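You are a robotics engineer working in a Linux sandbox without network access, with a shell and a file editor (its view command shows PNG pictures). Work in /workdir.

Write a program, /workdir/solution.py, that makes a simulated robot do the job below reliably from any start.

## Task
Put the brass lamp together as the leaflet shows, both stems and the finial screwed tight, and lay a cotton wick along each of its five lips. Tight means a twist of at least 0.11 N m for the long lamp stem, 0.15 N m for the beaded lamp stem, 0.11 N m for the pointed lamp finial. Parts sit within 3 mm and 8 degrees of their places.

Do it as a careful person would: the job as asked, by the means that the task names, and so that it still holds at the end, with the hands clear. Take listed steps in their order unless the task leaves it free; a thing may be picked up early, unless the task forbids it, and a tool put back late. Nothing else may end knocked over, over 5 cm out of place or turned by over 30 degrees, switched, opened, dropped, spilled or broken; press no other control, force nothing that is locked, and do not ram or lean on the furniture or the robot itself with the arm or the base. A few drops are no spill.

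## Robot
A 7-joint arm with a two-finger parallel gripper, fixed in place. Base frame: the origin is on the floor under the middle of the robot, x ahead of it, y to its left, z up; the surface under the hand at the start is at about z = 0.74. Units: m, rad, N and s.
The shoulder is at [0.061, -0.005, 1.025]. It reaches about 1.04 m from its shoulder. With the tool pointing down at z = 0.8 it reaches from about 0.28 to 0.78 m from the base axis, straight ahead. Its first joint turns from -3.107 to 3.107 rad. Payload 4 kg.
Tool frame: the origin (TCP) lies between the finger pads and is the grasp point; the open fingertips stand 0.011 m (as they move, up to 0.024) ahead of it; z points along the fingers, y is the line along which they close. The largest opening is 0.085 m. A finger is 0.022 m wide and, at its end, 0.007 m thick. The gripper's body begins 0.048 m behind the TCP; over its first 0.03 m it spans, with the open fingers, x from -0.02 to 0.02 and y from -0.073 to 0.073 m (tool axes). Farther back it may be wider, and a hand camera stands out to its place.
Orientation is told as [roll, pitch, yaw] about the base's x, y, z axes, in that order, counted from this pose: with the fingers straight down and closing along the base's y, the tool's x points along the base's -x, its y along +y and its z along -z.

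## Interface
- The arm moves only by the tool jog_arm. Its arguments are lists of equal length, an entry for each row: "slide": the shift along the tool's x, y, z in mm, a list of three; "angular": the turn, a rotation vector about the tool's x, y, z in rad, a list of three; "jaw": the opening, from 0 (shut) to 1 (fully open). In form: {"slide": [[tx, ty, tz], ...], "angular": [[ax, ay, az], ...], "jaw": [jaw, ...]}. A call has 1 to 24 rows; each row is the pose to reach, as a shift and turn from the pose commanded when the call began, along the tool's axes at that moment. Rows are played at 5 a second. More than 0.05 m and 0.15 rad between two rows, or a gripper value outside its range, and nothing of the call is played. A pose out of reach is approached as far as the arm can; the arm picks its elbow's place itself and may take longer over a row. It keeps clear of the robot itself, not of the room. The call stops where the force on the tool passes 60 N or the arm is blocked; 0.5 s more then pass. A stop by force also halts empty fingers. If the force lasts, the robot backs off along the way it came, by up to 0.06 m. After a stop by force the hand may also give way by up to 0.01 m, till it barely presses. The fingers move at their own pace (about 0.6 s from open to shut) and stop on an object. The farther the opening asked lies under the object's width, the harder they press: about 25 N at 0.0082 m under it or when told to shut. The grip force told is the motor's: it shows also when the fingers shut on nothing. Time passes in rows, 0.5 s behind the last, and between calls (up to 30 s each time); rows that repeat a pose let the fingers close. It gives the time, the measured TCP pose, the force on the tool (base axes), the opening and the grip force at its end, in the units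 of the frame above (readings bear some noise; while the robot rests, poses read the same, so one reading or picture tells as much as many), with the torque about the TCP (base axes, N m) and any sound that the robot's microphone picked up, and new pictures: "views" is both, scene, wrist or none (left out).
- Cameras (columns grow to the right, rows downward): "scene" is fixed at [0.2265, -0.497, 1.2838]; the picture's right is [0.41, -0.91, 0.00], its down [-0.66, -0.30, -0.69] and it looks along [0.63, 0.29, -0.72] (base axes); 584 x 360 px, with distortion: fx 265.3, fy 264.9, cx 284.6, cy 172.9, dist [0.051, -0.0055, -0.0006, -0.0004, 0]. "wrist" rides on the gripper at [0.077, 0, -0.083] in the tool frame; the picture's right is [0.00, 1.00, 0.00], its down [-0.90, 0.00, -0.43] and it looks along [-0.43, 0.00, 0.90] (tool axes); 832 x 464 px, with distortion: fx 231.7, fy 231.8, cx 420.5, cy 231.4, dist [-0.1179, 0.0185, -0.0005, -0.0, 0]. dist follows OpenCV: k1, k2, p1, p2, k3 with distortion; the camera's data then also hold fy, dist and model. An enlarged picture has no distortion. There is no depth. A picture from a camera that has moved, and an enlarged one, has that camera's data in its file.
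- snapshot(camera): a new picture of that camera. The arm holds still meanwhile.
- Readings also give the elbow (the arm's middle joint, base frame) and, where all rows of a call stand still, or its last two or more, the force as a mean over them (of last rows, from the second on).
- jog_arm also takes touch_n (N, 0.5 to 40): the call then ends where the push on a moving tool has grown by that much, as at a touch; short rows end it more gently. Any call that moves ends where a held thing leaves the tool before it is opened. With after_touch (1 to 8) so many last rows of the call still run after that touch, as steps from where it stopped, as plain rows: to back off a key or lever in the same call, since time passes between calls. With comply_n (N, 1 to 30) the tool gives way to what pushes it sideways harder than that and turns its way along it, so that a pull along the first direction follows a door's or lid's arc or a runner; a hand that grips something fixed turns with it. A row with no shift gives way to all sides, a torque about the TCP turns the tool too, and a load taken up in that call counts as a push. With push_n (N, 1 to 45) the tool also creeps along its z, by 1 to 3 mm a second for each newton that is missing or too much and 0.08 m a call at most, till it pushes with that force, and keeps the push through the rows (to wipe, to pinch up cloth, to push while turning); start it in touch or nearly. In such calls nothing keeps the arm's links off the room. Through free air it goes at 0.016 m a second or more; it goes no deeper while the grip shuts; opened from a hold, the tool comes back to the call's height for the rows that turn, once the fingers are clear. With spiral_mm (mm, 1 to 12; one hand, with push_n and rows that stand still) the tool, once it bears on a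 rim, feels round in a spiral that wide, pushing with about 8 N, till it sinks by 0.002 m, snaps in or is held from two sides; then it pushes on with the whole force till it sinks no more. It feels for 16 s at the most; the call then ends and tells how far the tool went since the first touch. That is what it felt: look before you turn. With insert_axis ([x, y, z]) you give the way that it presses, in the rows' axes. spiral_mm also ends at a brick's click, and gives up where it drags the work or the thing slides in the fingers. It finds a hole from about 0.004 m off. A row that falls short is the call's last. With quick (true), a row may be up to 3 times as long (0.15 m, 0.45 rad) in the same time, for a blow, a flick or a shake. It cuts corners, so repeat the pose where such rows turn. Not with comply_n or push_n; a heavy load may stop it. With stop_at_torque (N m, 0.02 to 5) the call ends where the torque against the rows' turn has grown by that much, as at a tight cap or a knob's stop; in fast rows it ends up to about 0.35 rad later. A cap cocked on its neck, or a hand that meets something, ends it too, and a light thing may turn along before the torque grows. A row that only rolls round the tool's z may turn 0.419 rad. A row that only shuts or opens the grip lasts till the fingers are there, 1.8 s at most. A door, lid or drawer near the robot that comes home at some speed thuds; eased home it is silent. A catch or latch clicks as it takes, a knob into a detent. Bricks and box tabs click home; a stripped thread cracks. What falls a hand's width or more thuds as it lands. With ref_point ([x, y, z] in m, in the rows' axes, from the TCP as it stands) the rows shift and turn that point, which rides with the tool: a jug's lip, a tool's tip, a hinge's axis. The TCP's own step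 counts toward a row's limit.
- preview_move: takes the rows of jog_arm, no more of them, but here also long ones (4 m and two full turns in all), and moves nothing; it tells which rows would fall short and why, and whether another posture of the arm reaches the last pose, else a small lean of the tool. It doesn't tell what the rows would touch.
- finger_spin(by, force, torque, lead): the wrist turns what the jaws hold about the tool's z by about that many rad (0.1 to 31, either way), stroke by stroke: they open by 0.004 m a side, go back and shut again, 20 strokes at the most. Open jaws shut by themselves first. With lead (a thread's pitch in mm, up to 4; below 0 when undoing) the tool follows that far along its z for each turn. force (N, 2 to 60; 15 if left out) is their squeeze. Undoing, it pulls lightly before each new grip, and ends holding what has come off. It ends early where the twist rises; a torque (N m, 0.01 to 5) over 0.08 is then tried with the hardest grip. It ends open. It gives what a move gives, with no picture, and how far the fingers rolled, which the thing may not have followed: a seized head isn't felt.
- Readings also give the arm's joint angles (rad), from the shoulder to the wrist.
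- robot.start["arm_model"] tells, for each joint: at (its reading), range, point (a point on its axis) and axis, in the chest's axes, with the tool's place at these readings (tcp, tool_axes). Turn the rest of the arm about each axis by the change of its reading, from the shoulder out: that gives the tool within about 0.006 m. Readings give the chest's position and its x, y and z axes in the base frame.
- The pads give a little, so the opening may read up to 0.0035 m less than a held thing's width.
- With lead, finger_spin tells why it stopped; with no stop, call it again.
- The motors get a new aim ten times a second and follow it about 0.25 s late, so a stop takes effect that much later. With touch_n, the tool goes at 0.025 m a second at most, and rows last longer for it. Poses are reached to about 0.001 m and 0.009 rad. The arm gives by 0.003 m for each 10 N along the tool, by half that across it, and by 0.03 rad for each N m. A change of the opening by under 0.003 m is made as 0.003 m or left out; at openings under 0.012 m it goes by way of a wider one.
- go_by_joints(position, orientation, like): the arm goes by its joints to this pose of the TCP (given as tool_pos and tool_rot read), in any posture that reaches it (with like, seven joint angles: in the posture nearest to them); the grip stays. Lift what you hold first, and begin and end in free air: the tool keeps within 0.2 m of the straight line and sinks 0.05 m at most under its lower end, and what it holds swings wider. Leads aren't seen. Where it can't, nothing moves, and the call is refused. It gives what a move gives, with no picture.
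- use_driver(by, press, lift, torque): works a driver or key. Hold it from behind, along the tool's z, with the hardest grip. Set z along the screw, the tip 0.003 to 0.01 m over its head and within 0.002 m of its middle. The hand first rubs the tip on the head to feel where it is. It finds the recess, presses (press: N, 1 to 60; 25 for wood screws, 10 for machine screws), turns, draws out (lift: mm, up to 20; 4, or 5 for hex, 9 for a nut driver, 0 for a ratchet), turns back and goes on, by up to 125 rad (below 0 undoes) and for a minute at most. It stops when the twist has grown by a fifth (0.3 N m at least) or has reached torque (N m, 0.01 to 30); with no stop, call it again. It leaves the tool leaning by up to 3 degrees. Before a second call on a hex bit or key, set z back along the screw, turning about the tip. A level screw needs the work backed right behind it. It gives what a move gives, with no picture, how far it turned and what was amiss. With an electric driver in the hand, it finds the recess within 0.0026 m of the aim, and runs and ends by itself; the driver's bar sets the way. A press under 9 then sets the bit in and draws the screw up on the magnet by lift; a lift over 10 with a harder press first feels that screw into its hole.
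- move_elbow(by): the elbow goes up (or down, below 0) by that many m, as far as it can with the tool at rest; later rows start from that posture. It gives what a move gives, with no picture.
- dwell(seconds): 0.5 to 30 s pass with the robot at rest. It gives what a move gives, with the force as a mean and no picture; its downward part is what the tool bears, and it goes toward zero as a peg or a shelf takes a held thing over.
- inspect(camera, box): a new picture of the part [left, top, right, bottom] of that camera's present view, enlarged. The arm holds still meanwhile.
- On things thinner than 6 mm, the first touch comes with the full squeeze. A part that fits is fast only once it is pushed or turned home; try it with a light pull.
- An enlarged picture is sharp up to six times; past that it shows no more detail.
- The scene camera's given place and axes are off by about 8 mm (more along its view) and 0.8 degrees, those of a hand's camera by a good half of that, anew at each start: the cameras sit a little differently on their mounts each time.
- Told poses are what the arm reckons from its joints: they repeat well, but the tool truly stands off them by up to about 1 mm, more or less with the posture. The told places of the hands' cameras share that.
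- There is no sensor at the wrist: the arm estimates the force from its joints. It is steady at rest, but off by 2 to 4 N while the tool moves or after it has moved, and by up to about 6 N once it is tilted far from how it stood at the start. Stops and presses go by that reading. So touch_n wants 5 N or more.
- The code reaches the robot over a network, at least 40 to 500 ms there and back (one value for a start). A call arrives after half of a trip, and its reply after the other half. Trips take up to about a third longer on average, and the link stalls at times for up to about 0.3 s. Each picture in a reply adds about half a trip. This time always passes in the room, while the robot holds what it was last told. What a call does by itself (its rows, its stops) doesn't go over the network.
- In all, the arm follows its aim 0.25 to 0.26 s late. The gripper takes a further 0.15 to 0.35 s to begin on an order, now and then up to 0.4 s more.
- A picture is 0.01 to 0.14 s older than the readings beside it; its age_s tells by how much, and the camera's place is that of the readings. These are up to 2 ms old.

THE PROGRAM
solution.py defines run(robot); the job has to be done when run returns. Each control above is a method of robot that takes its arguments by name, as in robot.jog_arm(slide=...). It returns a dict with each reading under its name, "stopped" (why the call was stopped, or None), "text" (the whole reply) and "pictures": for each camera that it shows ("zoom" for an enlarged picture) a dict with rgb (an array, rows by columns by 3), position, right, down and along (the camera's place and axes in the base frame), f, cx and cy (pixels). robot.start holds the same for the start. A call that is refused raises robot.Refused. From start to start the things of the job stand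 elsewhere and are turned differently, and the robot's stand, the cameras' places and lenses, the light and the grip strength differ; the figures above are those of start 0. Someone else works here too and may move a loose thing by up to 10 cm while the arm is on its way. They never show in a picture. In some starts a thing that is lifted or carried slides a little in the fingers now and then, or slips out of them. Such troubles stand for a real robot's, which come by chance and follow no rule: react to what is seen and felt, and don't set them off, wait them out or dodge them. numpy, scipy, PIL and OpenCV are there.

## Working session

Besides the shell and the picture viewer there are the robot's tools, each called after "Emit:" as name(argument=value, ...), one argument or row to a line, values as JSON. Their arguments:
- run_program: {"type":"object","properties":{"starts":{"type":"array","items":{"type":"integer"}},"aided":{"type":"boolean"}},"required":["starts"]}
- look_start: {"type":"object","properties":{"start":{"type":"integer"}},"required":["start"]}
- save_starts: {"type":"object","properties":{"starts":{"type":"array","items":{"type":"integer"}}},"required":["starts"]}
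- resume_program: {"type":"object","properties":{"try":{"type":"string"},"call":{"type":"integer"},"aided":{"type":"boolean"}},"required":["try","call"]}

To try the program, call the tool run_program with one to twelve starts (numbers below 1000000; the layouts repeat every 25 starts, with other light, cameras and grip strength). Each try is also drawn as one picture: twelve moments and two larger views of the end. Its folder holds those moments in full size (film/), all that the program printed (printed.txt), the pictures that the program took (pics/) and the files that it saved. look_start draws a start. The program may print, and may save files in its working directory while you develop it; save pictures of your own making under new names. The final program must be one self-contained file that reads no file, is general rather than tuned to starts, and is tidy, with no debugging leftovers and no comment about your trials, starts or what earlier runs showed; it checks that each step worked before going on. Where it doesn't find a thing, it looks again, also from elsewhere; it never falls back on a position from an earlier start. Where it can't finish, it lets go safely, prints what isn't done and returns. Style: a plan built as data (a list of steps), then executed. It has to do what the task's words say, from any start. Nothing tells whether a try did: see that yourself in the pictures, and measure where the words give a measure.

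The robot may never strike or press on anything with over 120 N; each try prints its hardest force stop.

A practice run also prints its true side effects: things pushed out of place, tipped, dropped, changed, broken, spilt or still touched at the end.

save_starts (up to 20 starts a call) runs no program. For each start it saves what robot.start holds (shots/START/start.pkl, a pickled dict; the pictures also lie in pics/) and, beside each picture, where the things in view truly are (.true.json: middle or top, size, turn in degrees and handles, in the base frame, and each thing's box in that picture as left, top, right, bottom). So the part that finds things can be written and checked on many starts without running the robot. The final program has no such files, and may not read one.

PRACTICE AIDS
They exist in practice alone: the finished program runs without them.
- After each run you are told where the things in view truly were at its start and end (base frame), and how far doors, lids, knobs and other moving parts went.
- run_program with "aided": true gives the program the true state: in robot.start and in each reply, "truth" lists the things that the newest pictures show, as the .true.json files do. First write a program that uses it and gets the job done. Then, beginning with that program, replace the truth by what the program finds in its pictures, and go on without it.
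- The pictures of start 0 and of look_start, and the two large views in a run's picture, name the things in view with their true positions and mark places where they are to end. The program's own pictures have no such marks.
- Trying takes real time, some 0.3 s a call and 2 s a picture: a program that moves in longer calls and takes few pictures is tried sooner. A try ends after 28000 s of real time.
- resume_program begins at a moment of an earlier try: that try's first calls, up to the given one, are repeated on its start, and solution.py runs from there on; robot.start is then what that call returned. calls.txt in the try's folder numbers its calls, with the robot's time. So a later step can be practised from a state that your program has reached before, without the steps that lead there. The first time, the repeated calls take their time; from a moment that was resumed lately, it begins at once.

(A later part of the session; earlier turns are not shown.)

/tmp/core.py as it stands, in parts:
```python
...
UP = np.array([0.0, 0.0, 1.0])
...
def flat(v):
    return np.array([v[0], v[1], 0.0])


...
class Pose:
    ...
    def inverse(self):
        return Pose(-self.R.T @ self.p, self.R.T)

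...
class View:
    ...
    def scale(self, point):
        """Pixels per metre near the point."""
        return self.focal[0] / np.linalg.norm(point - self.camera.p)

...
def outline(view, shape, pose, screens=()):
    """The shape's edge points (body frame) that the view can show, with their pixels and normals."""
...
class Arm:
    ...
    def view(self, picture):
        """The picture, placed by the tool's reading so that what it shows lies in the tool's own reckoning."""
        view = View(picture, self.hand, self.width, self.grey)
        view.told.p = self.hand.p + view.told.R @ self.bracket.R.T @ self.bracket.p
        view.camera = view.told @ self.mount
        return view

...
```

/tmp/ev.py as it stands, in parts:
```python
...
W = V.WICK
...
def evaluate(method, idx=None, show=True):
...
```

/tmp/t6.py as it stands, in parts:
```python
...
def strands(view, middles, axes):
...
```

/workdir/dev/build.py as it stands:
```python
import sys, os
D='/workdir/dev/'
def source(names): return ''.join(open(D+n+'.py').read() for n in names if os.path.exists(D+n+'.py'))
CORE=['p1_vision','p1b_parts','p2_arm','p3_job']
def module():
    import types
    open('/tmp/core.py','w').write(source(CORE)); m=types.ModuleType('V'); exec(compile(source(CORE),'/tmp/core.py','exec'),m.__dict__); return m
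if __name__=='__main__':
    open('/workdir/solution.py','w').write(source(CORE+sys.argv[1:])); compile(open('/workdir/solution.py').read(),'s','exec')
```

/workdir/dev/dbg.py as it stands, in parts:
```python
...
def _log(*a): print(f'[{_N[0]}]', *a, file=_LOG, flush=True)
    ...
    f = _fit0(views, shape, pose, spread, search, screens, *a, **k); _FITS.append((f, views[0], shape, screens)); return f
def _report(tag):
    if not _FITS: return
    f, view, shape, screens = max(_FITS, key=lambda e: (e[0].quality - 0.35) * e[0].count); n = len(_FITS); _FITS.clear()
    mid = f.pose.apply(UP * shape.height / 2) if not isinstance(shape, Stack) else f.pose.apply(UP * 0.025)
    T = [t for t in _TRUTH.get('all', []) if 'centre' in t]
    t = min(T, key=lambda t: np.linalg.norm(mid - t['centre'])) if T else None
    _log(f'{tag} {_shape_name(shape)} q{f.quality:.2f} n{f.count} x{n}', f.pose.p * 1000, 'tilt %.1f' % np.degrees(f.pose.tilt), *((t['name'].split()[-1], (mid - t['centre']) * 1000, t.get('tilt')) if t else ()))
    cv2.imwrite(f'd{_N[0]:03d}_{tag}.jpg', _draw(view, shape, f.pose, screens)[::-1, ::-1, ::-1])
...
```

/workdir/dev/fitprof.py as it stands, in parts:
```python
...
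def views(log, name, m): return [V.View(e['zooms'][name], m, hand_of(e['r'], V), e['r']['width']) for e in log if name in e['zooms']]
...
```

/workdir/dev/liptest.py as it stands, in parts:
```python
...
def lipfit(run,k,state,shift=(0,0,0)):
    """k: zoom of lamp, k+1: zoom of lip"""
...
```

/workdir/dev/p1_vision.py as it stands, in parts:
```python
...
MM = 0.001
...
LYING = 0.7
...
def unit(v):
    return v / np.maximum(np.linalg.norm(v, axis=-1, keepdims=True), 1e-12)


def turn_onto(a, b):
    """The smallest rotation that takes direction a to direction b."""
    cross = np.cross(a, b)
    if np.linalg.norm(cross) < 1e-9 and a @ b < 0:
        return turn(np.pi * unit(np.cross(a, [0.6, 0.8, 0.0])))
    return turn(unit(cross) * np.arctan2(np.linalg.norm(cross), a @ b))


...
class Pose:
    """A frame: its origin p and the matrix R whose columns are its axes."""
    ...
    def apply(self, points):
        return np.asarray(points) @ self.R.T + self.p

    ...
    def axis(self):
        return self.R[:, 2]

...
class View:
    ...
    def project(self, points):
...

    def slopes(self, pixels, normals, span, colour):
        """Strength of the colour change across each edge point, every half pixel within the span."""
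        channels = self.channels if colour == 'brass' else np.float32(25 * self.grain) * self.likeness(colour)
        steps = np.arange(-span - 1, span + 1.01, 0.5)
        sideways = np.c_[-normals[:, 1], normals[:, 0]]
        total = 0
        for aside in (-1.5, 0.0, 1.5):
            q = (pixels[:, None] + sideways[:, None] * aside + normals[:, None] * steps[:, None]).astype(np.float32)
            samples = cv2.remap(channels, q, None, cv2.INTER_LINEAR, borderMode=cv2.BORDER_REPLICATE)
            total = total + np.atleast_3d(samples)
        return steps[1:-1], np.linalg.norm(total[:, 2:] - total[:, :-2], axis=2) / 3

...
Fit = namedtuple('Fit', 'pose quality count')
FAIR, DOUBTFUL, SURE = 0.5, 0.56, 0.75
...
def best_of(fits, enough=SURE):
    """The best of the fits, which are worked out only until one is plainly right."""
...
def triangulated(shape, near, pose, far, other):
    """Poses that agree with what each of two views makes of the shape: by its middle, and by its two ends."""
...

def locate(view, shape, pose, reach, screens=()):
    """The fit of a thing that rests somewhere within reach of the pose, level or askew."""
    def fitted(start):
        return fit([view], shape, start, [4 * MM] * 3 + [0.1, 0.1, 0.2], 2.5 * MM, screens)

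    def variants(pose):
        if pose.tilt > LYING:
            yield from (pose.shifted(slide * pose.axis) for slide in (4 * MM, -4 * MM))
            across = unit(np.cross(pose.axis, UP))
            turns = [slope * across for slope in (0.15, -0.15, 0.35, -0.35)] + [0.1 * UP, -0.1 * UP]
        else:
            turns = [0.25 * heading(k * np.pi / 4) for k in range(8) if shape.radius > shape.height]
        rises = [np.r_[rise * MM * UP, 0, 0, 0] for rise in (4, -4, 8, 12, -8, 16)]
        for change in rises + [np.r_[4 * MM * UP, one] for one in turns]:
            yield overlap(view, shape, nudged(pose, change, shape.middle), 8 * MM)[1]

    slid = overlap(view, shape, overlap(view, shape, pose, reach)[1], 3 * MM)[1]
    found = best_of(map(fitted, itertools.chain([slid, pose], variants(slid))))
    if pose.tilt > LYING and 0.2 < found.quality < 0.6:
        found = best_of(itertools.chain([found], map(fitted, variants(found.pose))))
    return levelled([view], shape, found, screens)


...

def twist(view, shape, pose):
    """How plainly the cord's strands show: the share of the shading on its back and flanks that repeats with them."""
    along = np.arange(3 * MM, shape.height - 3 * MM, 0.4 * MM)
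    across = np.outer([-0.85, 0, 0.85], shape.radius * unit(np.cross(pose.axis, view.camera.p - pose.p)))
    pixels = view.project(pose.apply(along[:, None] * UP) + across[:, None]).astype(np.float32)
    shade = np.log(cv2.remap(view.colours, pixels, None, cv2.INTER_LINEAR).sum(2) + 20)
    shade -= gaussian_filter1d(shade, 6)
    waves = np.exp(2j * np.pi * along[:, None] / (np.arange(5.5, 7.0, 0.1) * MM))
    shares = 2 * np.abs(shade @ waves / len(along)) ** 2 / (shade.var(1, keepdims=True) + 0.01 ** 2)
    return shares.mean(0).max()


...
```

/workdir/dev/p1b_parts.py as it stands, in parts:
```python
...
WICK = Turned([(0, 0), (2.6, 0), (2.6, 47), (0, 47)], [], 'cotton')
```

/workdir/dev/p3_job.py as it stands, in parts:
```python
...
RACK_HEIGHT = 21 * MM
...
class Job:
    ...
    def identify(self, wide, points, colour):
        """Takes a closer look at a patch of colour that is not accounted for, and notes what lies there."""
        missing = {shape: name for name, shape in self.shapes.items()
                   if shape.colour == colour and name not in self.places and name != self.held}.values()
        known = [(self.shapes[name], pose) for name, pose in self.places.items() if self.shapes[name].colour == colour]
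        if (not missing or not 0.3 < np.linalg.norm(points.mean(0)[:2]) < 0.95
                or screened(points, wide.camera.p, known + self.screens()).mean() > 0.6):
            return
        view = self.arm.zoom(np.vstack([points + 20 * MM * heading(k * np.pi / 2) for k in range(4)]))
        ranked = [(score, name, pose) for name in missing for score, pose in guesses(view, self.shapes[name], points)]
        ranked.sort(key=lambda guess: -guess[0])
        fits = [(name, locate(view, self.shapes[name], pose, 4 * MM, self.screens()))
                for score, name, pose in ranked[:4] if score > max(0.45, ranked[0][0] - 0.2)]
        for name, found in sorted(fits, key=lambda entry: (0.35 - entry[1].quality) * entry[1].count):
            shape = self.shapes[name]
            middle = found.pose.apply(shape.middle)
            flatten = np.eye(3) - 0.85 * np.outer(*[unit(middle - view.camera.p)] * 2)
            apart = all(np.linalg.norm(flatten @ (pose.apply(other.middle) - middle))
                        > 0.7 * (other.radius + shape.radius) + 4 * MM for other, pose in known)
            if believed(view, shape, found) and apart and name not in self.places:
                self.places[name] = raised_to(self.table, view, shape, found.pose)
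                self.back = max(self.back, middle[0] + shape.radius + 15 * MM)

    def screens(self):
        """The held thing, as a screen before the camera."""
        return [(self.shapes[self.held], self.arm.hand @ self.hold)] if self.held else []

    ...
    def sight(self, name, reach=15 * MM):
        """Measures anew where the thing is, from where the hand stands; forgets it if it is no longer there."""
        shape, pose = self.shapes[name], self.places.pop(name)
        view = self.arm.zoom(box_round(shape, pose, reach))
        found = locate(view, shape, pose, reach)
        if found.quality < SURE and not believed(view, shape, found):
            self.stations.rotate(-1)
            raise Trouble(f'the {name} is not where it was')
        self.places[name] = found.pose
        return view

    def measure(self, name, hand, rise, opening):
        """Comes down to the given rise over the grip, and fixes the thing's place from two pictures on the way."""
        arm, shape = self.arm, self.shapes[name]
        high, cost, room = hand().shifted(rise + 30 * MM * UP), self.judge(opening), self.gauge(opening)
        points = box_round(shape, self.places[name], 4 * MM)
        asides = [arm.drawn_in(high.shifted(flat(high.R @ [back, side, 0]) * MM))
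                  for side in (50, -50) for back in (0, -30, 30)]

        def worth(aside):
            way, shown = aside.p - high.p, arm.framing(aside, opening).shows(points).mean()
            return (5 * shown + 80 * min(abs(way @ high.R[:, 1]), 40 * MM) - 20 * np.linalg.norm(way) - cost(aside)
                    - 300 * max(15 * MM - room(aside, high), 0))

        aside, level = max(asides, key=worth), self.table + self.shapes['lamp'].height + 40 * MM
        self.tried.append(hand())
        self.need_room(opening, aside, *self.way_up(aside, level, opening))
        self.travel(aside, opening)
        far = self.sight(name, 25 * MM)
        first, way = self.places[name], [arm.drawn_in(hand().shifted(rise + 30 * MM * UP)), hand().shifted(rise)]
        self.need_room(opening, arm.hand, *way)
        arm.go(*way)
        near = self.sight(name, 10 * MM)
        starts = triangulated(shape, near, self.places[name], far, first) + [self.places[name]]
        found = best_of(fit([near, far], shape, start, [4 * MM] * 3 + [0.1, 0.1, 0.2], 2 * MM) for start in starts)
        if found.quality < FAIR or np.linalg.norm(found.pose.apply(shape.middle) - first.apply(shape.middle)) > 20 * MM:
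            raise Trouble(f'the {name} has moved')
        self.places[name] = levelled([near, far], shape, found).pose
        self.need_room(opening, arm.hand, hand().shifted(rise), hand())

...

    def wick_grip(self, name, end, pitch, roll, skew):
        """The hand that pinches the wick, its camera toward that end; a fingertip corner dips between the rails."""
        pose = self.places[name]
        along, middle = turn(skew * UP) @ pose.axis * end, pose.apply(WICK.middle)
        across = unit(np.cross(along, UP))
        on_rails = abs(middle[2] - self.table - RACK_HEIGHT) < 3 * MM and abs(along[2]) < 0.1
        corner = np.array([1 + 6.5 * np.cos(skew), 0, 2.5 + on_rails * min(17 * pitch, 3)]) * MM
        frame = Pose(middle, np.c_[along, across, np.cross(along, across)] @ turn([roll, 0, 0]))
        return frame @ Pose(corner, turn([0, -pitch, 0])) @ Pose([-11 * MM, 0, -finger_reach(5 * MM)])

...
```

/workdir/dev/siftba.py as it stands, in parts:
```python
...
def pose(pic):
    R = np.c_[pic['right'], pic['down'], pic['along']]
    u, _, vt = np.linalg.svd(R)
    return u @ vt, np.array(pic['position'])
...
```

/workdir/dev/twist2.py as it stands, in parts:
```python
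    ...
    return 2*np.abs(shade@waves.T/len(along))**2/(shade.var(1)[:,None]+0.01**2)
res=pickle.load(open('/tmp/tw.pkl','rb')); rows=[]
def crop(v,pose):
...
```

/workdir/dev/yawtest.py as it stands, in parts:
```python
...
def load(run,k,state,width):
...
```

```bash
cd /workdir; python3 - <<'EOF'
import re
p = 'dev/p1_vision.py'; s = open(p).read()

# the shade map
s = s.replace('''    def slopes(self, pixels, normals, span, colour):''', '''    def shade(self, pixels):
        """The logarithm of the brightness at these pixels, smoothed over a third of a millimetre."""
        if 'shade' not in self.maps:
            blur = 0.35 * MM * self.focal[0] / self.distance
            self.maps['shade'] = cv2.GaussianBlur(np.log(self.colours.sum(2) + 20), (0, 0), 0.8 * blur)
        rows = pixels.reshape(-1, *pixels.shape[-2:]).astype(np.float32)
        samples = cv2.remap(self.maps['shade'], rows, None, cv2.INTER_LINEAR, borderMode=cv2.BORDER_REPLICATE)
        return samples.reshape(pixels.shape[:-1])

    def slopes(self, pixels, normals, span, colour):''').replace('''            blur = 0.35 * MM * self.focal[0] / self.distance
            self.maps['shade'] = cv2.GaussianBlur(np.log(self.colours.sum(2) + 20), (0, 0), 0.8 * blur)
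''', '''            blur = 0.3 * MM * self.focal[0] / self.distance
            self.maps['shade'] = cv2.GaussianBlur(np.log(self.colours.sum(2) + 20), (0, 0), blur)
''')

i = s.index('def twist(view, shape, pose):'); s = s[:i].rstrip() + '\n'

new = '''def strands(view, middles, axes):
    """For wicks at these places: how strongly their shading repeats with the strands, and the share of it that does."""
    along, around = np.arange(-31, 32) * 0.75 * MM, np.linspace(-1.3, 1.3, 7)[:, None]
    side = unit(np.cross(axes, view.camera.p - middles))[:, None]
    skin = middles[:, None] + 2.4 * MM * (np.cos(around) * np.cross(side, axes[:, None]) + np.sin(around) * side)
    shade = view.shade(view.project(skin[:, :, None] + along[:, None] * axes[:, None, None]))
    ripple = np.tanh((shade - gaussian_filter1d(shade, 3.3)) / 0.04)
    lines = np.mean(ripple * np.exp(3j * (2 * np.pi * along / WICK_LAY - around)), 2)
    return np.abs(lines.mean(1)), np.sqrt(2 * np.mean(np.abs(lines) ** 2, 1) / (np.mean(ripple ** 2, (1, 2)) + 0.02))


def traced(views, pose, reach, depth, floor):
    """Draws a wick onto the strands that the views show, which are plain also where its outline is not.

    It is sought within about that reach of the pose and that depth along the first view, and not under the floor."""
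    rng, middle = np.random.default_rng(0), pose.apply(WICK.middle)
    tries = np.r_[middle, pose.axis] + rng.normal(size=(1500, 6)) * np.repeat([reach, 0.08], 3)
    tries[:, :3] += np.outer(rng.normal(size=len(tries)), depth * unit(views[0].camera.p - middle))
    for _ in range(10):
        middles, axes = tries[:, :3], unit(tries[:, 3:])
        strength, share = np.mean([strands(view, middles, axes) for view in views], 0)
        slope = np.abs(axes[:, 2])
        sunk = np.maximum(floor + WICK.radius + slope * WICK.height / 2 - middles[:, 2], 0)
        best = np.argsort(0.12 * slope + 30 * sunk - strength)[:20]
        mean = tries[best].mean(0)
        tries = rng.multivariate_normal(mean, 1.5 * np.cov(tries[best].T), 300)
    R = turn_onto(pose.axis, unit(mean[3:])) @ pose.R
    return Fit(Pose(mean[:3] - R @ WICK.middle, R), share[best].mean(), 1)


def believed(view, shape, found):
    """Whether the fit is good enough to be the thing; a wick also has to show its strands."""
    middles, axes = found.pose.apply([shape.middle]), found.pose.axis[None]
    return found.quality > FAIR and (shape is not WICK or strands(view, middles, axes)[1][0] > FAIR)


def locate(view, shape, pose, reach, floor, screens=()):'''
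s = s.replace('def locate(view, shape, pose, reach, screens=()):', new)
s = s.replace('''    found = best_of(map(fitted, itertools.chain([slid, pose], variants(slid))))
    if pose.tilt > LYING and 0.2''', '''    found = best_of(map(fitted, itertools.chain([slid, pose], variants(slid))))
    if shape is WICK and not (found.quality > SURE and believed(view, shape, found)):
        starts = (slid, 2 * MM), (found.pose, 2 * MM), (pose, reach / 3), (slid, 5 * MM)
        return best_of(traced([view], *start, 8 * MM, floor) for start in starts)
    if pose.tilt > LYING and 0.2''')
s = s.replace('"""The fit of a thing that rests somewhere within reach of the pose, level or askew."""', '"""The fit of a thing that rests somewhere within reach of the pose and over the floor, level or askew."""')
open(p, 'w').write(s)

p = 'dev/p1b_parts.py'; s = open(p).read()
s = s.rstrip('\n') + '\n\n# The length along a wick in which each of its three strands goes once round.\nWICK_LAY = 18.15 * MM\n'
open(p, 'w').write(s)

p = 'dev/p3_job.py'; s = open(p).read()
s = s.replace('locate(view, self.shapes[name], pose, 4 * MM, self.screens())', 'locate(view, self.shapes[name], pose, 4 * MM, self.table, self.screens())')
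s = s.replace('''        found = locate(view, shape, pose, reach)
        if found.quality < SURE and not believed(view, shape, found):''', '''        found = locate(view, shape, pose, reach, self.table)
        if not believed(view, shape, found):''')
s = s.replace('''        if found.quality < FAIR or np.linalg.norm(found.pose.apply(shape.middle) - first''', '''        if shape is WICK and not (found.quality > SURE and self.on_rails(found.pose)):
            found = best_of(traced([near, far], start, 1.5 * MM, 2 * MM, self.table) for start in starts)
        if found.quality < FAIR or np.linalg.norm(found.pose.apply(shape.middle) - first''')
s = s.replace('''    def wick_grip(self, name, end, pitch, roll, skew):''', '''    def on_rails(self, pose):
        """Whether a wick at this pose lies level at the height of the board's rails."""
        return abs(pose.apply(WICK.middle)[2] - self.table - RACK_HEIGHT) < 3 * MM and abs(pose.axis[2]) < 0.1

    def wick_grip(self, name, end, pitch, roll, skew):''')
s = s.replace('''        on_rails = abs(middle[2] - self.table - RACK_HEIGHT) < 3 * MM and abs(along[2]) < 0.1
        corner = np.array([1 + 6.5 * np.cos(skew), 0, 2.5 + on_rails * min(17 * pitch, 3)]) * MM''', '''        corner = np.array([1 + 6.5 * np.cos(skew), 0, 2.5 + self.on_rails(pose) * min(17 * pitch, 3)]) * MM''')
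open(p, 'w').write(s)
EOF
cat > /tmp/t10.py <<'EOF'
import sys; sys.path.insert(0,'/tmp')
import ev
from ev import *
LEAN = {1: (5.6, 15.2), 2: (3.3, -8.8)}
ev.good = lambda e: abs(e[0]) < 2.5 and abs(e[1]) < 2.5 and (abs(e[2]) < 1.8 and abs(e[4]) < 3 or any(abs(e[2] - z) < 1.8 and abs(e[4] - s) < 3 for z, s in LEAN.values())) and abs(e[3]) < 3
def m(far, near, pose, table):
    f = V.locate(far, W, pose, 25 * MM, table)
    if not V.believed(far, W, f): return None, 'far %.2f' % f.quality
    n = V.locate(near, W, f.pose, 10 * MM, table)
    if not V.believed(near, W, n): return None, 'near %.2f' % n.quality
    starts = V.triangulated(W, near, n.pose, far, f.pose) + [n.pose]
    j = V.best_of(V.traced([near, far], s, 1.5 * MM, 2 * MM, table) for s in starts)
    if j.quality < V.FAIR or np.linalg.norm(j.pose.apply(W.middle) - f.pose.apply(W.middle)) > 20 * MM: return None, 'moved %.2f' % j.quality
    return j.pose, '%.2f %.2f %.2f' % (f.quality, n.quality, j.quality)
evaluate(m)
EOF
python3 /tmp/t10.py; grep -c "in_lip" runs/057_start*/dbg.txt; grep -h -A1 "in_lip" runs/057_start78/dbg.txt | head -8; ls runs/057_start78/*.pkl | head -30
```

```text
13 WRONG [-0.1  4.3 -1.9 -8.7 -0.3] 0.79 0.81 0.76
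14 WRONG [-2.  -0.5  3.6 -3.2 -9.6] 0.80 0.77 0.80
43 WRONG [ 3.5 -0.4  1.2  0.2  0. ] 0.90 0.89 0.89
ok 77 miss 0 wrong 3 time 47.1 mean [-0.1  -0.1   0.49  0.02  0.58] sd [0.91 0.8  1.58 0.45 4.15]
runs/057_start56/dbg.txt:15
runs/057_start63/dbg.txt:11
runs/057_start78/dbg.txt:11
[237] in_lip WICK q0.18 n73 x3 [579.14  -2.55 947.22] tilt 80.2 bowl [-43.32  19.44  -1.79] 0
[237] wick 2 NONE true [-238.37  238.83 -153.32]
--
[275] in_lip WICK q0.78 n73 x1 [588.01  -3.75 946.85] tilt 79.5 wick [ 0.62 -0.47 -0.88] 97
[275] wick 2 [ 0.03  2.12 -0.33] [57.29 -1.02  0.73] true [0.93 2.21 0.41]
--
[300] in_lip WICK q0.81 n73 x1 [587.58 -21.57 946.98] tilt 79.4 wick [ 0.13 -0.3  -0.72] 64
[300] wick 3 [ 0.37  1.46 -0.23] [57.29 -0.23  0.81] true [0.47 1.13 0.49]
runs/057_start78/hold267.pkl
runs/057_start78/hold292.pkl
runs/057_start78/hold318.pkl
runs/057_start78/hold346.pkl
runs/057_start78/hold375.pkl
runs/057_start78/state0.pkl
runs/057_start78/state1.pkl
runs/057_start78/state10.pkl
runs/057_start78/state11.pkl
runs/057_start78/state12.pkl
runs/057_start78/state13.pkl
runs/057_start78/state14.pkl
runs/057_start78/state2.pkl
runs/057_start78/state3.pkl
runs/057_start78/state4.pkl
runs/057_start78/state5.pkl
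runs/057_start78/state6.pkl
runs/057_start78/state7.pkl
runs/057_start78/state8.pkl
runs/057_start78/state9.pkl
```

```bash
cd /workdir; cat > /tmp/t11.py <<'EOF'
import sys, glob, re, os, pickle; sys.path.insert(0, '/workdir/dev')
import liptest, numpy as np
from multiprocessing import Pool
V = liptest.V
def one(r):
    out = []; run = os.path.basename(r); L = open(r + '/dbg.txt').read().splitlines()
    for a, b in zip(L, L[1:]):
        m = re.match(r'\[(\d+)\] in_lip WICK q([\d.]+)', a)
        if not m: continue
        k = int(m[1])
        try: w, g, lip = liptest.lipfit(run, k - 1, r + '/state9.pkl')
        except Exception as e: continue
        out.append((run, k, 'NONE' not in b, float(m[2]), g.quality, V.strands(w, g.pose.apply([V.WICK.middle]), g.pose.axis[None])[1][0]))
    return out
if __name__ == '__main__':
    R = [r for r in sorted(glob.glob('/workdir/runs/05[3-7]_*')) if os.path.exists(r + '/state9.pkl') and os.path.exists(r + '/state1.pkl')]
    with Pool(2) as P: res = sum(P.map(one, R), [])
    print(len(R), len(res)); pos = sorted((x for x in res if x[2]), key=lambda x: x[5]); neg = sorted((x for x in res if not x[2]), key=lambda x: -x[5])
    for x in pos[:8]: print('pos', x[:2], np.round(x[3:], 2))
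    print(len(pos), len(neg), np.round(np.percentile([x[5] for x in pos], [5, 50]), 2))
    for x in neg[:6]: print('neg', x[:2], np.round(x[3:], 2))
EOF
time python3 /tmp/t11.py
```

```text
4 6
pos ('057_start56', 300) [0.84 0.4  0.24]
pos ('057_start56', 374) [0.79 0.44 0.29]
pos ('056_start63', 307) [0.84 0.   0.33]
pos ('057_start56', 310) [0.85 0.81 0.89]
pos ('056_start63', 424) [0.81 0.79 0.91]
5 1 [0.25 0.33]
neg ('057_start56', 343) [0.17 0.82 0.9 ]
real	0m23.204s
user	0m43.696s
sys	0m0.172s
```

```bash
cd /workdir; ls runs/057_start78/pics | grep png | tail -30 | tr '\n' ' '; echo; tail -12 runs/057_start78/calls.txt | cut -c1-100; grep in_lip runs/057_start78/dbg.txt | cut -c1-40 | tr '\n' ' '; ls -d runs/0[45]*/state9.pkl | wc -l;  ls -d runs/0[45]*/state9.pkl | cut -d/ -f2 | tr '\n' ' '
```

```text
342_zoom.png 353_zoom.png 355_zoom.png 356_zoom.png 367_zoom.png 368_zoom.png 372_zoom.png 374_zoom.png 382_zoom.png 384_zoom.png 385_zoom.png 397_zoom.png 398_zoom.png 400_zoom.png 402_zoom.png 412_zoom.png 414_zoom.png 415_zoom.png 422_zoom.png 423_zoom.png 425_zoom.png 426_zoom.png 429_zoom.png 430_zoom.png 432_zoom.png 433_zoom.png 437_zoom.png 438_zoom.png 440_zoom.png 441_zoom.png 
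390 1038.3 s jog_arm
391 1038.4 s inspect
392 1043.5 s inspect
393 1048.3 s jog_arm
394 1053.1 s jog_arm
395 1054.7 s jog_arm
396 1054.8 s inspect
397 1059.8 s inspect
398 1063.7 s jog_arm
399 1063.7 s inspect
400 1068.8 s inspect
401 1073.0 s jog_arm
[237] in_lip WICK q0.18 n73 x3 [579.14   [275] in_lip WICK q0.78 n73 x1 [588.01   [300] in_lip WICK q0.81 n73 x1 [587.58 - [330] in_lip WICK q0.75 n73 x1 [607.11   [358] in_lip WICK q0.81 n73 x1 [604.93 - [383] in_lip WICK q0.81 n73 x1 [617.19 - [386] in_lip WICK q0.81 n73 x1 [617.12 - [389] in_lip WICK q0.78 n73 x1 [607.32   [392] in_lip WICK q0.77 n73 x1 [587.94   [397] in_lip WICK q0.82 n73 x1 [587.54 - [400] in_lip WICK q0.81 n73 x1 [604.88 - 43
041_start25 041_start26 041_start27 041_start28 041_start29 041_start30 041_start31 041_start33 042_start28 044_start30 045_start31 046_start32 046_start34 046_start35 046_start36 046_start50 046_start51 046_start53 048_start51 048_start52 048_start53 048_start54 048_start55 048_start56 048_start57 048_start58 049_start26 049_start59 049_start60 049_start61 049_start75 049_start76 049_start77 049_start78 049_start79 049_start80 052_start14 052_start16 052_start21 056_start63 057_start56 057_start63 057_start78 
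```

```bash
cd /workdir; python3 - <<'EOF'
s = open('/tmp/t11.py').read()
s = s.replace("    for a, b in zip(L, L[1:]):", """    calls = [int(l.split()[0]) for l in open(r + '/calls.txt') if l.strip().endswith('inspect')]; pics = sorted(int(os.path.basename(f).split('_')[0]) for f in glob.glob(r + '/pics/*_zoom.png'))
    if len(calls) != len(pics): return []
    to = dict(zip(calls, pics))
    for a, b in zip(L, L[1:]):""").replace("k = int(m[1])", "k = to.get(int(m[1]), 0)").replace("05[3-7]_*", "0[45][6-9]_*")
open('/tmp/t11.py', 'w').write(s)
EOF
time python3 /tmp/t11.py
```

```text
29 376
pos ('049_start26', 455) [0.79 0.22 0.1 ]
pos ('049_start77', 500) [0.79 0.11 0.13]
pos ('048_start57', 366) [0.7  0.22 0.17]
pos ('049_start26', 461) [0.82 0.26 0.22]
pos ('046_start32', 457) [0.75 0.15 0.23]
pos ('049_start26', 386) [0.79 0.41 0.26]
pos ('046_start32', 382) [0.74 0.23 0.29]
pos ('046_start53', 498) [0.77 0.77 0.37]
291 85 [0.78 0.88]
neg ('046_start34', 286) [0.04 0.05 0.34]
neg ('049_start78', 261) [0.16 0.15 0.3 ]
neg ('049_start59', 282) [0.15 0.16 0.3 ]
neg ('048_start55', 382) [0.16 0.16 0.29]
neg ('048_start56', 303) [0.19 0.19 0.29]
neg ('048_start56', 434) [0.2  0.2  0.27]
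real	9m16.233s
user	18m20.895s
sys	0m0.975s
```

```bash
cd /workdir; sed -i "s|    print(len(R), len(res));|    pickle.dump(res, open('/tmp/lipres.pkl', 'wb')); print(len(R), len(res));|" /tmp/t11.py; (nohup python3 /tmp/t11.py > /tmp/o11.txt 2>&1 &); cat > /tmp/t12.py <<'EOF'
import sys; sys.path.insert(0, '/workdir/dev')
import liptest, numpy as np, cv2
V = liptest.V; ims = []
for run, k in eval(sys.argv[1]):
    w, g, lip = liptest.lipfit(run, k - 1, f'/workdir/runs/{run}/state9.pkl'); im = np.ascontiguousarray(w.rgb).copy()
    t = V.traced([w], g.pose, 1e-3, 3e-3, 0.74)
    print(run, k, g.quality, V.strands(w, g.pose.apply([V.WICK.middle]), g.pose.axis[None]), t.quality, (lip.inverse() @ g.pose).apply(V.WICK.middle) * 1000, (lip.inverse() @ t.pose).apply(V.WICK.middle) * 1000, (lip.inverse() @ t.pose).axis, w.distance, w.scale(g.pose.p))
    for q in V.outline(w, V.WICK, g.pose)[1]: cv2.circle(im, (int(q[0]), int(q[1])), 1, (255, 0, 255), -1)
    c = w.project(lip.p).astype(int); ims.append(im[:, max(c[0] - 130, 0):c[0] + 130])
cv2.imwrite('/tmp/a.png', np.hstack(ims)[:, :, ::-1])
EOF
python3 /tmp/t12.py "[('046_start53', 498), ('049_start26', 386), ('048_start57', 366)]"
```

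```text
046_start53 498 0.7692799 (array([0.187]), array([0.365])) 0.8703870019420836 [ 0.877 -2.893 -0.055] [ 1.145 -2.895  1.706] [ 0.985 -0.039 -0.168] 0.1972133999981167 4994.981455530207
049_start26 386 0.40791312 (array([0.019]), array([0.261])) 0.28336016086451254 [-10.744   9.329   1.478] [-24.931  15.184 -15.27 ] [ 0.985  0.072 -0.159] 0.1867604620890545 5023.593376616665
048_start57 366 0.22468834 (array([0.01]), array([0.166])) 0.2483102712115488 [-0.019 14.684  0.294] [-4.55  17.463 -6.248] [ 0.969  0.181 -0.166] 0.20625189492200957 4788.376567946168
```

View /tmp/a.png

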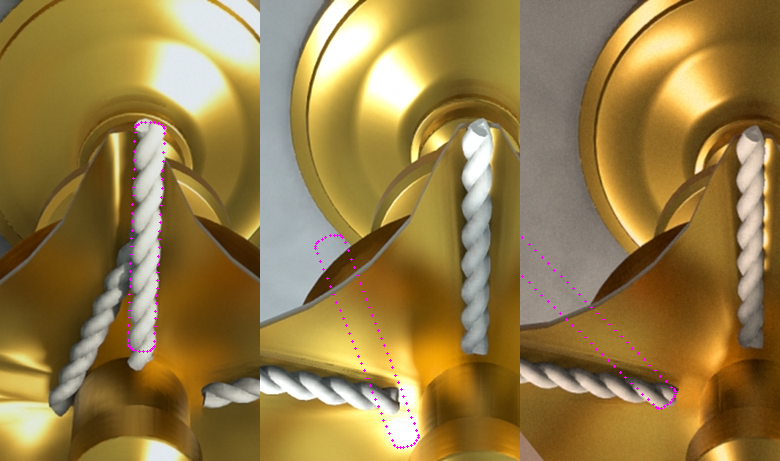

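```bash
cd /workdir; pkill -f t11.py; python3 - <<'EOF'
p = 'dev/p1_vision.py'; s = open(p).read()
s = s.replace('''    middles, axes = found.pose.apply([shape.middle]), found.pose.axis[None]
    return found.quality > FAIR and (shape is not WICK or strands(view, middles, axes)[1][0] > FAIR)
''', '''    return found.quality > FAIR and (shape is not WICK or traced([view], found.pose, 1 * MM, 4 * MM).quality > FAIR)
''')
s = s.replace('def traced(views, pose, reach, depth, floor):', 'def traced(views, pose, reach, depth, floor=0.0):')
s = s.replace('if shape is WICK and not (found.quality > SURE and believed(view, shape, found)):', 'if shape is WICK and found.quality < SURE:')
open(p, 'w').write(s)
p = 'dev/p3_job.py'; s = open(p).read()
s = s.replace('''        if not believed(view, shape, found):
            self.stations''', '''        if found.quality < SURE and not believed(view, shape, found):
            self.stations''')
open(p, 'w').write(s)
s = open('/tmp/t11.py').read()
s = s.replace("V.strands(w, g.pose.apply([V.WICK.middle]), g.pose.axis[None])[1][0]", "V.traced([w], g.pose, 1e-3, 4e-3).quality")
s = s.replace("pos = sorted((x for x in res if x[2])", "pos = sorted((x for x in res if x[2] and x[4] > 0.5)")
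open('/tmp/t11.py', 'w').write(s)
s = open('dev/dbg.py').read()
if '_tr0' not in s:
    s = s.replace("def _report(tag):", """_tr0 = traced
def traced(views, pose, reach, depth, floor=0.0):
    f = _tr0(views, pose, reach, depth, floor)
    if floor: _FITS[:] = [e for e in _FITS if e[0].count == 1] + [(f, views[0], WICK, ())]
    else: _log('   strands %.2f' % f.quality)
    return f
def _report(tag):""")
open('dev/dbg.py', 'w').write(s)
EOF
(nohup python3 /tmp/t11.py > /tmp/o11.txt 2>&1 &); python3 /tmp/t10.py; sed -i 's/_FIRST, _LAST_ = .*/_FIRST, _LAST_ = 0, 7/' dev/fall.py; python3 dev/build.py dbg resume fall; tail -c 300 dev/resume.py | tail -3 | cut -c1-200
```

```text
7 WRONG [-5.5 -0.3  5.4  2.1 13.2] 0.77 0.77 0.82
13 WRONG [-0.1  4.3 -1.9 -8.7 -0.3] 0.79 0.81 0.76
14 WRONG [-2.  -0.5  3.6 -3.2 -9.6] 0.80 0.77 0.80
43 WRONG [ 3.5 -0.4  1.2  0.2  0. ] 0.90 0.75 0.89
ok 76 miss 0 wrong 4 time 89.2 mean [-0.09 -0.1   0.42  0.01  0.38] sd [0.91 0.8  1.47 0.45 3.77]
    self.shapes = {k: Stack([(globals()[s], Pose(p, R)) for s, p, R in v]) if isinstance(v, list) else globals()[v] for k, v in _ST['shapes'].items()}
    self.places = {k: Pose(*v) for k, v in _ST['places'].items()}
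Job.__init__ = _init
```

Emit:
resume_program(
  try="057_start78",
  call=300,
  aided=true,
)

```text
start 78: the program ran to its end; ended at 1768 s after 449 calls; force stops 0; side effects: wick is still touched; picture: runs/068_start78/film.png
truly, at the start (base frame, m): lamp foot middle [0.601, -0.012, 0.765], turned -91.0 degrees; lamp ring middle [0.514, 0.254, 0.752], turned 100.0 degrees; round drip dish middle [0.492, -0.194, 0.757], turned 6.0 degrees; star oil bowl middle [0.665, -0.175, 0.761], turned -90.0 degrees; cotton wick middle [0.513, -0.303, 0.76], turned -90.0 degrees; cotton wick middle [0.559, -0.303, 0.76], turned -90.0 degrees; cotton wick middle [0.605, -0.303, 0.76], turned -90.0 degrees; cotton wick middle [0.651, -0.303, 0.76], turned -90.0 degrees; long lamp stem middle [0.651, 0.166, 0.79], turned 100.0 degrees; beaded lamp stem middle [0.632, 0.275, 0.798], turned 100.0 degrees; pointed lamp finial middle [0.533, 0.146, 0.777], turned 100.0 degrees; folded red t-shirt middle [0.412, -0.719, 0.771], turned -89.0 degrees; folded teal t-shirt middle [0.415, -0.714, 0.75], turned -91.0 degrees; wick board middle [0.605, -0.225, 0.749], turned -90.0 degrees
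truly, at the end (base frame, m): lamp foot middle [0.601, -0.012, 0.765], turned -91.0 degrees; lamp ring middle [0.602, -0.012, 0.858], turned 40.0 degrees; round drip dish middle [0.602, -0.013, 0.931], turned 17.0 degrees; star oil bowl middle [0.604, -0.008, 0.953], turned -26.0 degrees; cotton wick middle [0.513, -0.303, 0.76], turned -90.0 degrees; cotton wick middle [0.504, -0.013, 1.116], turned -179.0 degrees; cotton wick middle [0.568, -0.032, 0.952], turned 29.0 degrees; cotton wick middle [0.572, 0.013, 0.952], turned 136.0 degrees; long lamp stem middle [0.601, -0.012, 0.828], turned 91.0 degrees; beaded lamp stem middle [0.601, -0.012, 0.92], turned 58.0 degrees; pointed lamp finial middle [0.601, -0.012, 0.999], turned -137.0 degrees
0 troubles;
```

```bash
cd /workdir; cp dev/final_v9.py solution.py; grep -E "DROP|RESULT|retry|GRIP|measure|STOP|TROUBLE" runs/068_start78/dbg.txt | cut -c1-230; cat /tmp/o11.txt
```

```text
[300] GRIP [ -44.   -297.19   14.71] heading 90 yaw 90 lean [ 0.2 -0.   0. ] opening 16
[304] measure WICK q0.90 n146 x1 [ 558.63 -326.79  760.88] tilt 90.2 wick [-0.39 -0.29  0.82] 0
[311] DROP 0 [129.44   7.64  63.08] room 36
[325] GRIP [132.64  -6.52   2.96] heading -5 yaw 85 lean [ 0.38 -0.03  0.  ] opening 58
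[331] measure WICK q0.91 n1 x1 [710.42 -15.7  741.79] tilt 90.0 wick [-0.16  0.44 -0.21] 0
[336] jog_arm STOP stopped in row 6: the force on the tool changed by as much as was aske {'t': 947.8, 'tool_pos': [0.7347, -0.0178, 0.7712], 'wrist_force': [1.2, -0.1, 1.7], 'width': 0.058} 
[339]    retry the fingers did not close on the wick 2
[340] GRIP [132.31  -5.13   2.65] heading -5 yaw 175 lean [0.01 0.1  0.  ] opening 16
[347] measure WICK q0.86 n1 x1 [709.68 -16.78 742.21] tilt 89.9 wick [-0.9  -0.65  0.24] 0
[359] RESULT 0 ok1 [('foot', [601, -12, 765]), ('bowl', [604, -8, 953]), ('wick', [567, -32, 952]), ('wick', [571, 13, 952])]
[359] DROP 1 [-1.46 88.56 44.83] room 18
[377]    retry the fingers cannot get at the wick
[415] GRIP [ 0.51 72.67  2.67] heading -0 yaw -90 lean [-0.52  0.    0.  ] opening 58
[421] measure WICK q0.92 n1 x1 [578.66  59.46 741.92] tilt 90.0 wick [-0.84 -1.52 -0.07] 0
[432] jog_arm STOP stopped in row 21: the force on the tool changed by as much as was ask {'t': 1123.8, 'tool_pos': [0.3929, -0.1142, 0.7661], 'wrist_force': [1.4, 0.9, 2.1], 'width': 0.0468} 
[461] GRIP [-209.58 -101.3     6.97] heading 69 yaw -111 lean [-0.16  0.06  0.  ] opening 16
[465] measure WICK q0.88 n1 x1 [ 383.08 -136.01  742.86] tilt 90.0 wick [-0.69 -1.    0.87] 0
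[477] RESULT 1 ok1 [('foot', [601, -12, 765]), ('bowl', [604, -8, 953]), ('wick', [567, -32, 952]), ('wick', [571, 13, 952])]
[477] DROP 2 [ 73.76 -57.49  43.86] room 15
[488] GRIP [ 86.21 -45.21   2.8 ] heading 152 yaw 117 lean [0.34 0.17 0.  ] opening 30
[493] measure WICK q0.85 n1 x1 [708.   -68.53 742.72] tilt 90.1 wick [-0.66 -0.33  0.7 ] 0
[507] jog_arm STOP stopped in row 21: the force on the tool changed by as much as was ask {'t': 1253.8, 'tool_pos': [0.3942, -0.1143, 0.7691], 'wrist_force': [1.4, 0.1, 3.6], 'width': 0.0031} 
[516] GRIP [-185.93 -118.01   48.36] heading 142 yaw 142 lean [0.02 0.03 0.  ] opening 16
[520] TROUBLE measure the wick 2 has moved
[520] measure WICK q0.86 n1 x1 [ 408.41 -125.8   742.04] tilt 90.0 wick [-1.14  0.63  0.03] 0
[520]    retry the wick 2 has moved
[521] GRIP [-211.7   -98.9     2.91] heading 142 yaw 142 lean [0.1  0.13 0.  ] opening 16
[525] measure WICK q0.88 n1 x1 [ 408.87 -126.28  743.17] tilt 90.6 wick [-0.73  0.08  0.93] 0
[533] RESULT 2 ok1 [('foot', [601, -12, 765]), ('bowl', [604, -8, 953]), ('wick', [567, -32, 952]), ('wick', [571, 13, 952])]
[533] DROP 3 [-79.26  -6.78  65.03] room 20
[547] GRIP [-66.44  -2.97   7.98] heading 92 yaw 2 lean [ 0.02 -0.52  0.  ] opening 58
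[553] measure WICK q0.89 n1 x1 [534.6  -34.78 743.49] tilt 90.0 wick [-0.29 -0.3   0.5 ] 19
[560]    retry the fingers did not close on the wick 2
[562] GRIP [-67.82   1.12   4.36] heading 92 yaw 2 lean [ 0.02 -0.52  0.  ] opening 58
[566] TROUBLE measure the lamp is in the way
[566]    retry the lamp is in the way
[568]    retry the fingers cannot get at the wick
[572] RESULT 3 FAIL [('foot', [601, -12, 765]), ('bowl', [604, -8, 953]), ('wick', [567, -32, 952]), ('wick', [572, 13, 952])]
[572] GRIP [  95.86 -290.26   22.93] heading 90 yaw 90 lean [ 0.15 -0.08  0.  ] opening 16
[577] measure WICK q0.92 n146 x1 [ 696.67 -326.48  760.33] tilt 90.1 wick [-0.3   0.02  0.3 ] 0
[582] DROP 4 [-79.   -76.86  41.05] room 30
[602] GRIP [-64.16  20.46   8.77] heading 81 yaw -102 lean [-0.46 -0.07  0.  ] opening 16
[607] TROUBLE measure the lamp is in the way
[607] measure WICK q0.87 n1 x1 [532.76 -19.95 742.5 ] tilt 90.6 wick [-0.07 -1.82 -0.75] 20
[607]    retry the lamp is in the way
[608] GRIP [-64.6   15.6    3.11] heading 80 yaw -10 lean [-0.09 -0.52  0.  ] opening 58
[615] measure WICK q0.90 n1 x1 [533.16 -18.2  743.52] tilt 90.0 wick [ 0.1  -0.03  0.5 ] 20
[621]    retry the fingers did not close on the wick 5
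[623] GRIP [-64.43  17.4    4.36] heading 80 yaw -10 lean [-0.09 -0.51  0.  ] opening 58
[629] measure WICK q0.90 n1 x1 [534.89 -11.38 741.87] tilt 89.9 wick [ 0.84 -0.22 -0.11] 0
[640] jog_arm STOP stopped in row 21: the force on the tool changed by as much as was ask {'t': 1560.9, 'tool_pos': [0.3926, 0.0912, 0.7665], 'wrist_force': [0.6, 0.3, 4.2], 'width': 0.046} 
[655] GRIP [-211.02  101.77    2.95] heading 109 yaw 109 lean [0.22 0.08 0.  ] opening 16
[660] measure WICK q0.86 n1 x1 [397.51  67.65 742.56] tilt 90.1 wick [-0.24 -1.17  0.53] 0
[669] RESULT 4 ok2 [('foot', [601, -12, 765]), ('bowl', [604, -8, 953]), ('wick', [568, -32, 952]), ('wick', [572, 13, 952])]
[669] DROP 5 [79.89 40.79 45.88] room 23
[681] GRIP [85.07 29.06  4.85] heading 88 yaw -91 lean [-0.37  0.09  0.  ] opening 16
[687] measure WICK q0.88 n1 x1 [685.65  -6.36 743.58] tilt 89.7 wick [0.59 0.12 1.69] 0
[696] RESULT 5 ok0 [('foot', [601, -12, 765]), ('bowl', [604, -8, 953]), ('wick', [568, -32, 952]), ('wick', [572, 13, 952])]
[696] DROP 6 [-120.33   -6.83   47.01] room 20
[714] GRIP [-105.65    0.73    3.16] heading -7 yaw -42 lean [-0.25 -0.29  0.  ] opening 30
[719] measure WICK q0.89 n1 x1 [472.1   -8.58 743.13] tilt 90.1 wick [-0.6  -0.61  1.09] 0
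[728] jog_arm STOP stopped in row 21: the force on the tool changed by as much as was ask {'t': 1735.1, 'tool_pos': [0.3942, 0.0905, 0.7674], 'wrist_force': [2.4, 1.1, 3.4], 'width': 0.0052} 
[736] GRIP [-186.92  117.42   44.54] heading 45 yaw -135 lean [-0.04  0.04  0.  ] opening 16
[740] measure WICK q0.89 n1 x1 [374.81  69.67 742.11] tilt 90.1 wick [ 0.17 -0.46  0.08] 0
[749] RESULT 6 ok0 [('foot', [601, -12, 765]), ('bowl', [604, -8, 953]), ('wick', [568, -32, 952]), ('wick', [572, 13, 952])]
29 376
pos ('049_start59', 436) [0.82 0.57 0.81]
pos ('049_start76', 493) [0.79 0.79 0.83]
pos ('046_start35', 364) [0.66 0.66 0.83]
pos ('048_start54', 422) [0.77 0.77 0.83]
pos ('049_start76', 297) [0.78 0.77 0.83]
pos ('057_start56', 420) [0.79 0.79 0.84]
pos ('049_start75', 437) [0.8  0.78 0.84]
pos ('048_start56', 457) [0.79 0.79 0.84]
284 85 [0.85 0.88]
neg ('046_start53', 458) [0.19 0.19 0.76]
neg ('046_start53', 462) [0.23 0.22 0.7 ]
neg ('049_start76', 383) [0.21 0.21 0.46]
neg ('057_start56', 387) [0.17 0.23 0.43]
neg ('046_start50', 390) [0.21 0.23 0.41]
neg ('048_start55', 317) [0.15 0.15 0.38]
```

```bash
cd /workdir; awk -F'[][]' '($2>=333 && $2<=340) || ($2>=507 && $2<=521) || ($2>=553 && $2<=566) || ($2>=615 && $2<=623) || ($2>=728 && $2<=740)' runs/068_start78/dbg.txt | cut -c1-200
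```

```text
[336] jog_arm STOP stopped in row 6: the force on the tool changed by as much as was aske {'t': 947.8, 'tool_pos': [0.7347, -0.0178, 0.7712], 'wrist_force': [1.2, -0.1, 1.7], 'width': 0.058} 
[338]    jaws 0.0 -> 0.0 [734.2 -16.6 771. ]
[339]    jaws 58.0 -> 58.5 [734.2 -16.6 771.2]
[339]    retry the fingers did not close on the wick 2
[340] GRIP [132.31  -5.13   2.65] heading -5 yaw 175 lean [0.01 0.1  0.  ] opening 16
[340] DETOUR [124.2  -54.13  83.02] lift 40 [ -80.   -138.56    0.  ] room start 22 straight 5 legs 17 64
[340] DETOUR [132.27  -3.37  91.36] lift 20 [ -60.   -103.92    0.  ] room start 31 straight -15 legs 21 31
[340] DETOUR [124.2  -54.13  83.02] lift 40 [ -80.   -138.56    0.  ] room start 22 straight 5 legs 17 64
[507] jog_arm STOP stopped in row 21: the force on the tool changed by as much as was ask {'t': 1253.8, 'tool_pos': [0.3942, -0.1143, 0.7691], 'wrist_force': [1.4, 0.1, 3.6], 'width': 0.0031} 
[508]    jaws 15.1 -> 14.8 [ 394.2 -114.3  769. ]
[512]    strands 0.85
[512] identify WICK q0.87 n74 x1 [ 697.87 -325.97  754.97] tilt 91.2 wick [ 0.87  0.53 -5.53] 0
[515]    strands 0.88
[515] identify WICK q0.90 n72 x1 [ 510.56 -328.4   752.73] tilt 89.0 wick [-2.35 -1.9  -6.86] 0
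[516]    strands 0.87
[516] identify WICK q0.87 n1 x1 [ 433.99 -144.7   790.74] tilt 97.9 wick [ 24.6  -18.44  45.5 ] 0
[516] GRIP [-185.93 -118.01   48.36] heading 142 yaw 142 lean [0.02 0.03 0.  ] opening 16
[518] sight WICK q0.86 n1 x1 [ 413.51 -137.47  766.78] tilt 98.2 wick [  4.85 -10.33  21.42] 0
[520] sight WICK q0.86 n1 x1 [ 408.42 -125.7   742.05] tilt 90.0 wick [-1.17  0.67  0.05] 0
[520] TROUBLE measure the wick 2 has moved
[520] measure WICK q0.86 n1 x1 [ 408.41 -125.8   742.04] tilt 90.0 wick [-1.14  0.63  0.03] 0
[520]    retry the wick 2 has moved
[521] GRIP [-211.7   -98.9     2.91] heading 142 yaw 142 lean [0.1  0.13 0.  ] opening 16
[553] sight WICK q0.92 n1 x1 [535.49 -34.99 743.1 ] tilt 89.9 wick [ 0.56 -0.51  0.13] 19
[553] measure WICK q0.89 n1 x1 [534.6  -34.78 743.49] tilt 90.0 wick [-0.29 -0.3   0.5 ] 19
[559]    jaws 0.0 -> 0.0 [530.5 -13.7 770.7]
[560]    jaws 58.0 -> 57.7 [530.4 -13.3 770.6]
[560]    retry the fingers did not close on the wick 2
[560] DETOUR [-71.13  -0.87  31.46] lift 20 [  80.   -138.56    0.  ] room start 11 straight 1 legs 11 42
[562] GRIP [-67.82   1.12   4.36] heading 92 yaw 2 lean [ 0.02 -0.52  0.  ] opening 58
[562] DETOUR [-69.23 -48.97  86.07] lift 0 [  80.   -138.56    0.  ] room start 14 straight -3 legs 14 55
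[562] DETOUR [   8.87 -139.97   90.66] lift 40 [-20.   -34.64   0.  ] room start 44 straight 8 legs 17 47
[562] DETOUR [-69.23 -48.97  86.07] lift 0 [  80.   -138.56    0.  ] room start 14 straight -3 legs 14 55
[566] sight WICK q0.75 n73 x9 [542.49 -13.48 733.43] tilt 87.6 wick [ 8.59  4.79 -8.59] 20
[566] TROUBLE measure the lamp is in the way
[566]    retry the lamp is in the way
[566] DETOUR [-69.13 -48.67  86.16] lift 0 [  80.   -138.56    0.  ] room start 14 straight 5 legs 14 55
[615] sight WICK q0.76 n72 x9 [541.74 -18.06 737.  ] tilt 90.5 wick [ 8.89  0.07 -6.2 ] 20
[615] measure WICK q0.90 n1 x1 [533.16 -18.2  743.52] tilt 90.0 wick [ 0.1  -0.03  0.5 ] 20
[620]    jaws 0.0 -> 0.0 [533.2   4.8 770.6]
[621]    jaws 58.0 -> 58.5 [533.2   5.2 770.3]
[621]    retry the fingers did not close on the wick 5
[621] DETOUR [-68.33  17.63  31.16] lift 40 [ 80.   138.56   0.  ] room start 9 straight 1 legs 8 60
[623] GRIP [-64.43  17.4    4.36] heading 80 yaw -10 lean [-0.09 -0.51  0.  ] opening 58
[623] DETOUR [-59.36  67.25  86.06] lift 0 [ 80.   138.56   0.  ] room start 18 straight -2 legs 18 77
[623] DETOUR [-59.36  67.25  86.06] lift 0 [ 80.   138.56   0.  ] room start 18 straight -2 legs 18 77
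[728] jog_arm STOP stopped in row 21: the force on the tool changed by as much as was ask {'t': 1735.1, 'tool_pos': [0.3942, 0.0905, 0.7674], 'wrist_force': [2.4, 1.1, 3.4], 'width': 0.0052} 
[729]    jaws 17.2 -> 16.9 [394.2  90.5 767.4]
[736]    strands 0.88
[736] identify WICK q0.88 n1 x1 [398.08  88.52 780.97] tilt 83.4 wick [23.61 18.   41.68] 0
[736] GRIP [-186.92  117.42   44.54] heading 45 yaw -135 lean [-0.04  0.04  0.  ] opening 16
[738] sight WICK q0.89 n1 x1 [378.01  76.16 752.48] tilt 84.8 wick [ 3.04  6.21 12.61] 0
[740] sight WICK q0.89 n1 x1 [375.11  70.02 742.73] tilt 89.8 wick [ 0.51 -0.15  0.81] 0
[740] measure WICK q0.89 n1 x1 [374.81  69.67 742.11] tilt 90.1 wick [ 0.17 -0.46  0.08] 0
```

```bash
cd /workdir; cat > /tmp/t13.py <<'EOF'
import sys, re; sys.path.insert(0,'/tmp')
from ev import *
import yawtest, build
src = build.source(build.CORE)
def variant(lev, prior):
    import types; m = types.ModuleType('V2'); s = src.replace('0.12 * slope + 30 * sunk', f'{lev} * slope + 30 * sunk + {prior} * np.abs(middles[:, 2] - middle[2])'); exec(s, m.__dict__); return m
R = [r for r in pickle.load(open('/tmp/tw.pkl', 'rb')) if r['q'] > 0.7 and abs(r['p'][2] - 0.76) < 0.012][::3]; VS = []
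for r in R:
    v, _, _ = yawtest.load(r['run'], r['k'], r['state'], 0.085); v.distance = r['dist']; p = V.Pose(r['p'], r['R'])
    mid = p.apply(W.middle); ray = v.camera.p - mid; Rm = V.turn_onto(UP, V.unit(V.flat(p.axis))); mid = mid + ray * (0.755 - mid[2]) / ray[2]
    if V.believed(v, W, V.Fit(p, 0.8, 1)): VS.append((v, V.Pose(mid - Rm @ W.middle, Rm), p))
print(len(VS), 'outline z', np.round(np.percentile([(p.apply(W.middle)[2] - 0.7605) / MM for _, _, p in VS], [0, 10, 50, 90, 100]), 1))
for lev, prior in ((0.12, 0), (0.3, 0), (0.12, 1), (0.3, 1), (0.3, 2)):
    M = variant(lev, prior); F = [M.traced([v], M.Pose(p.p, p.R), 2 * MM, 8 * MM, 0.74) for v, p, _ in VS]
    print(lev, prior, 'z', np.round(np.percentile([(f.pose.apply(W.middle)[2] - 0.7605) / MM for f in F], [0, 10, 50, 90, 100]), 1), 'slope', np.round(np.percentile([np.degrees(abs(f.pose.axis[2])) for f in F], [50, 90, 100]), 1), 'q', np.round(min(f.quality for f in F), 2))
EOF
python3 /tmp/t13.py
```

```text
62 outline z [-10.3  -6.6  -5.5   1.6   2.3]
0.12 0 z [-9.  -2.6  3.2 16.8 24.4] slope [0.1 2.3 3.9] q 0.68
0.3 0 z [-5.9 -2.5  1.3  5.  15.5] slope [0.  0.1 0.2] q 0.67
0.12 1 z [-5.5 -5.4 -5.  -0.2  0.9] slope [0.3 1.1 2.1] q 0.8
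0.3 1 z [-5.7 -5.5 -4.3  0.7  2.3] slope [0.  0.2 0.3] q 0.8
0.3 2 z [-5.6 -5.5 -5.4 -4.9 -0.7] slope [0.1 0.5 1.3] q 0.81
```

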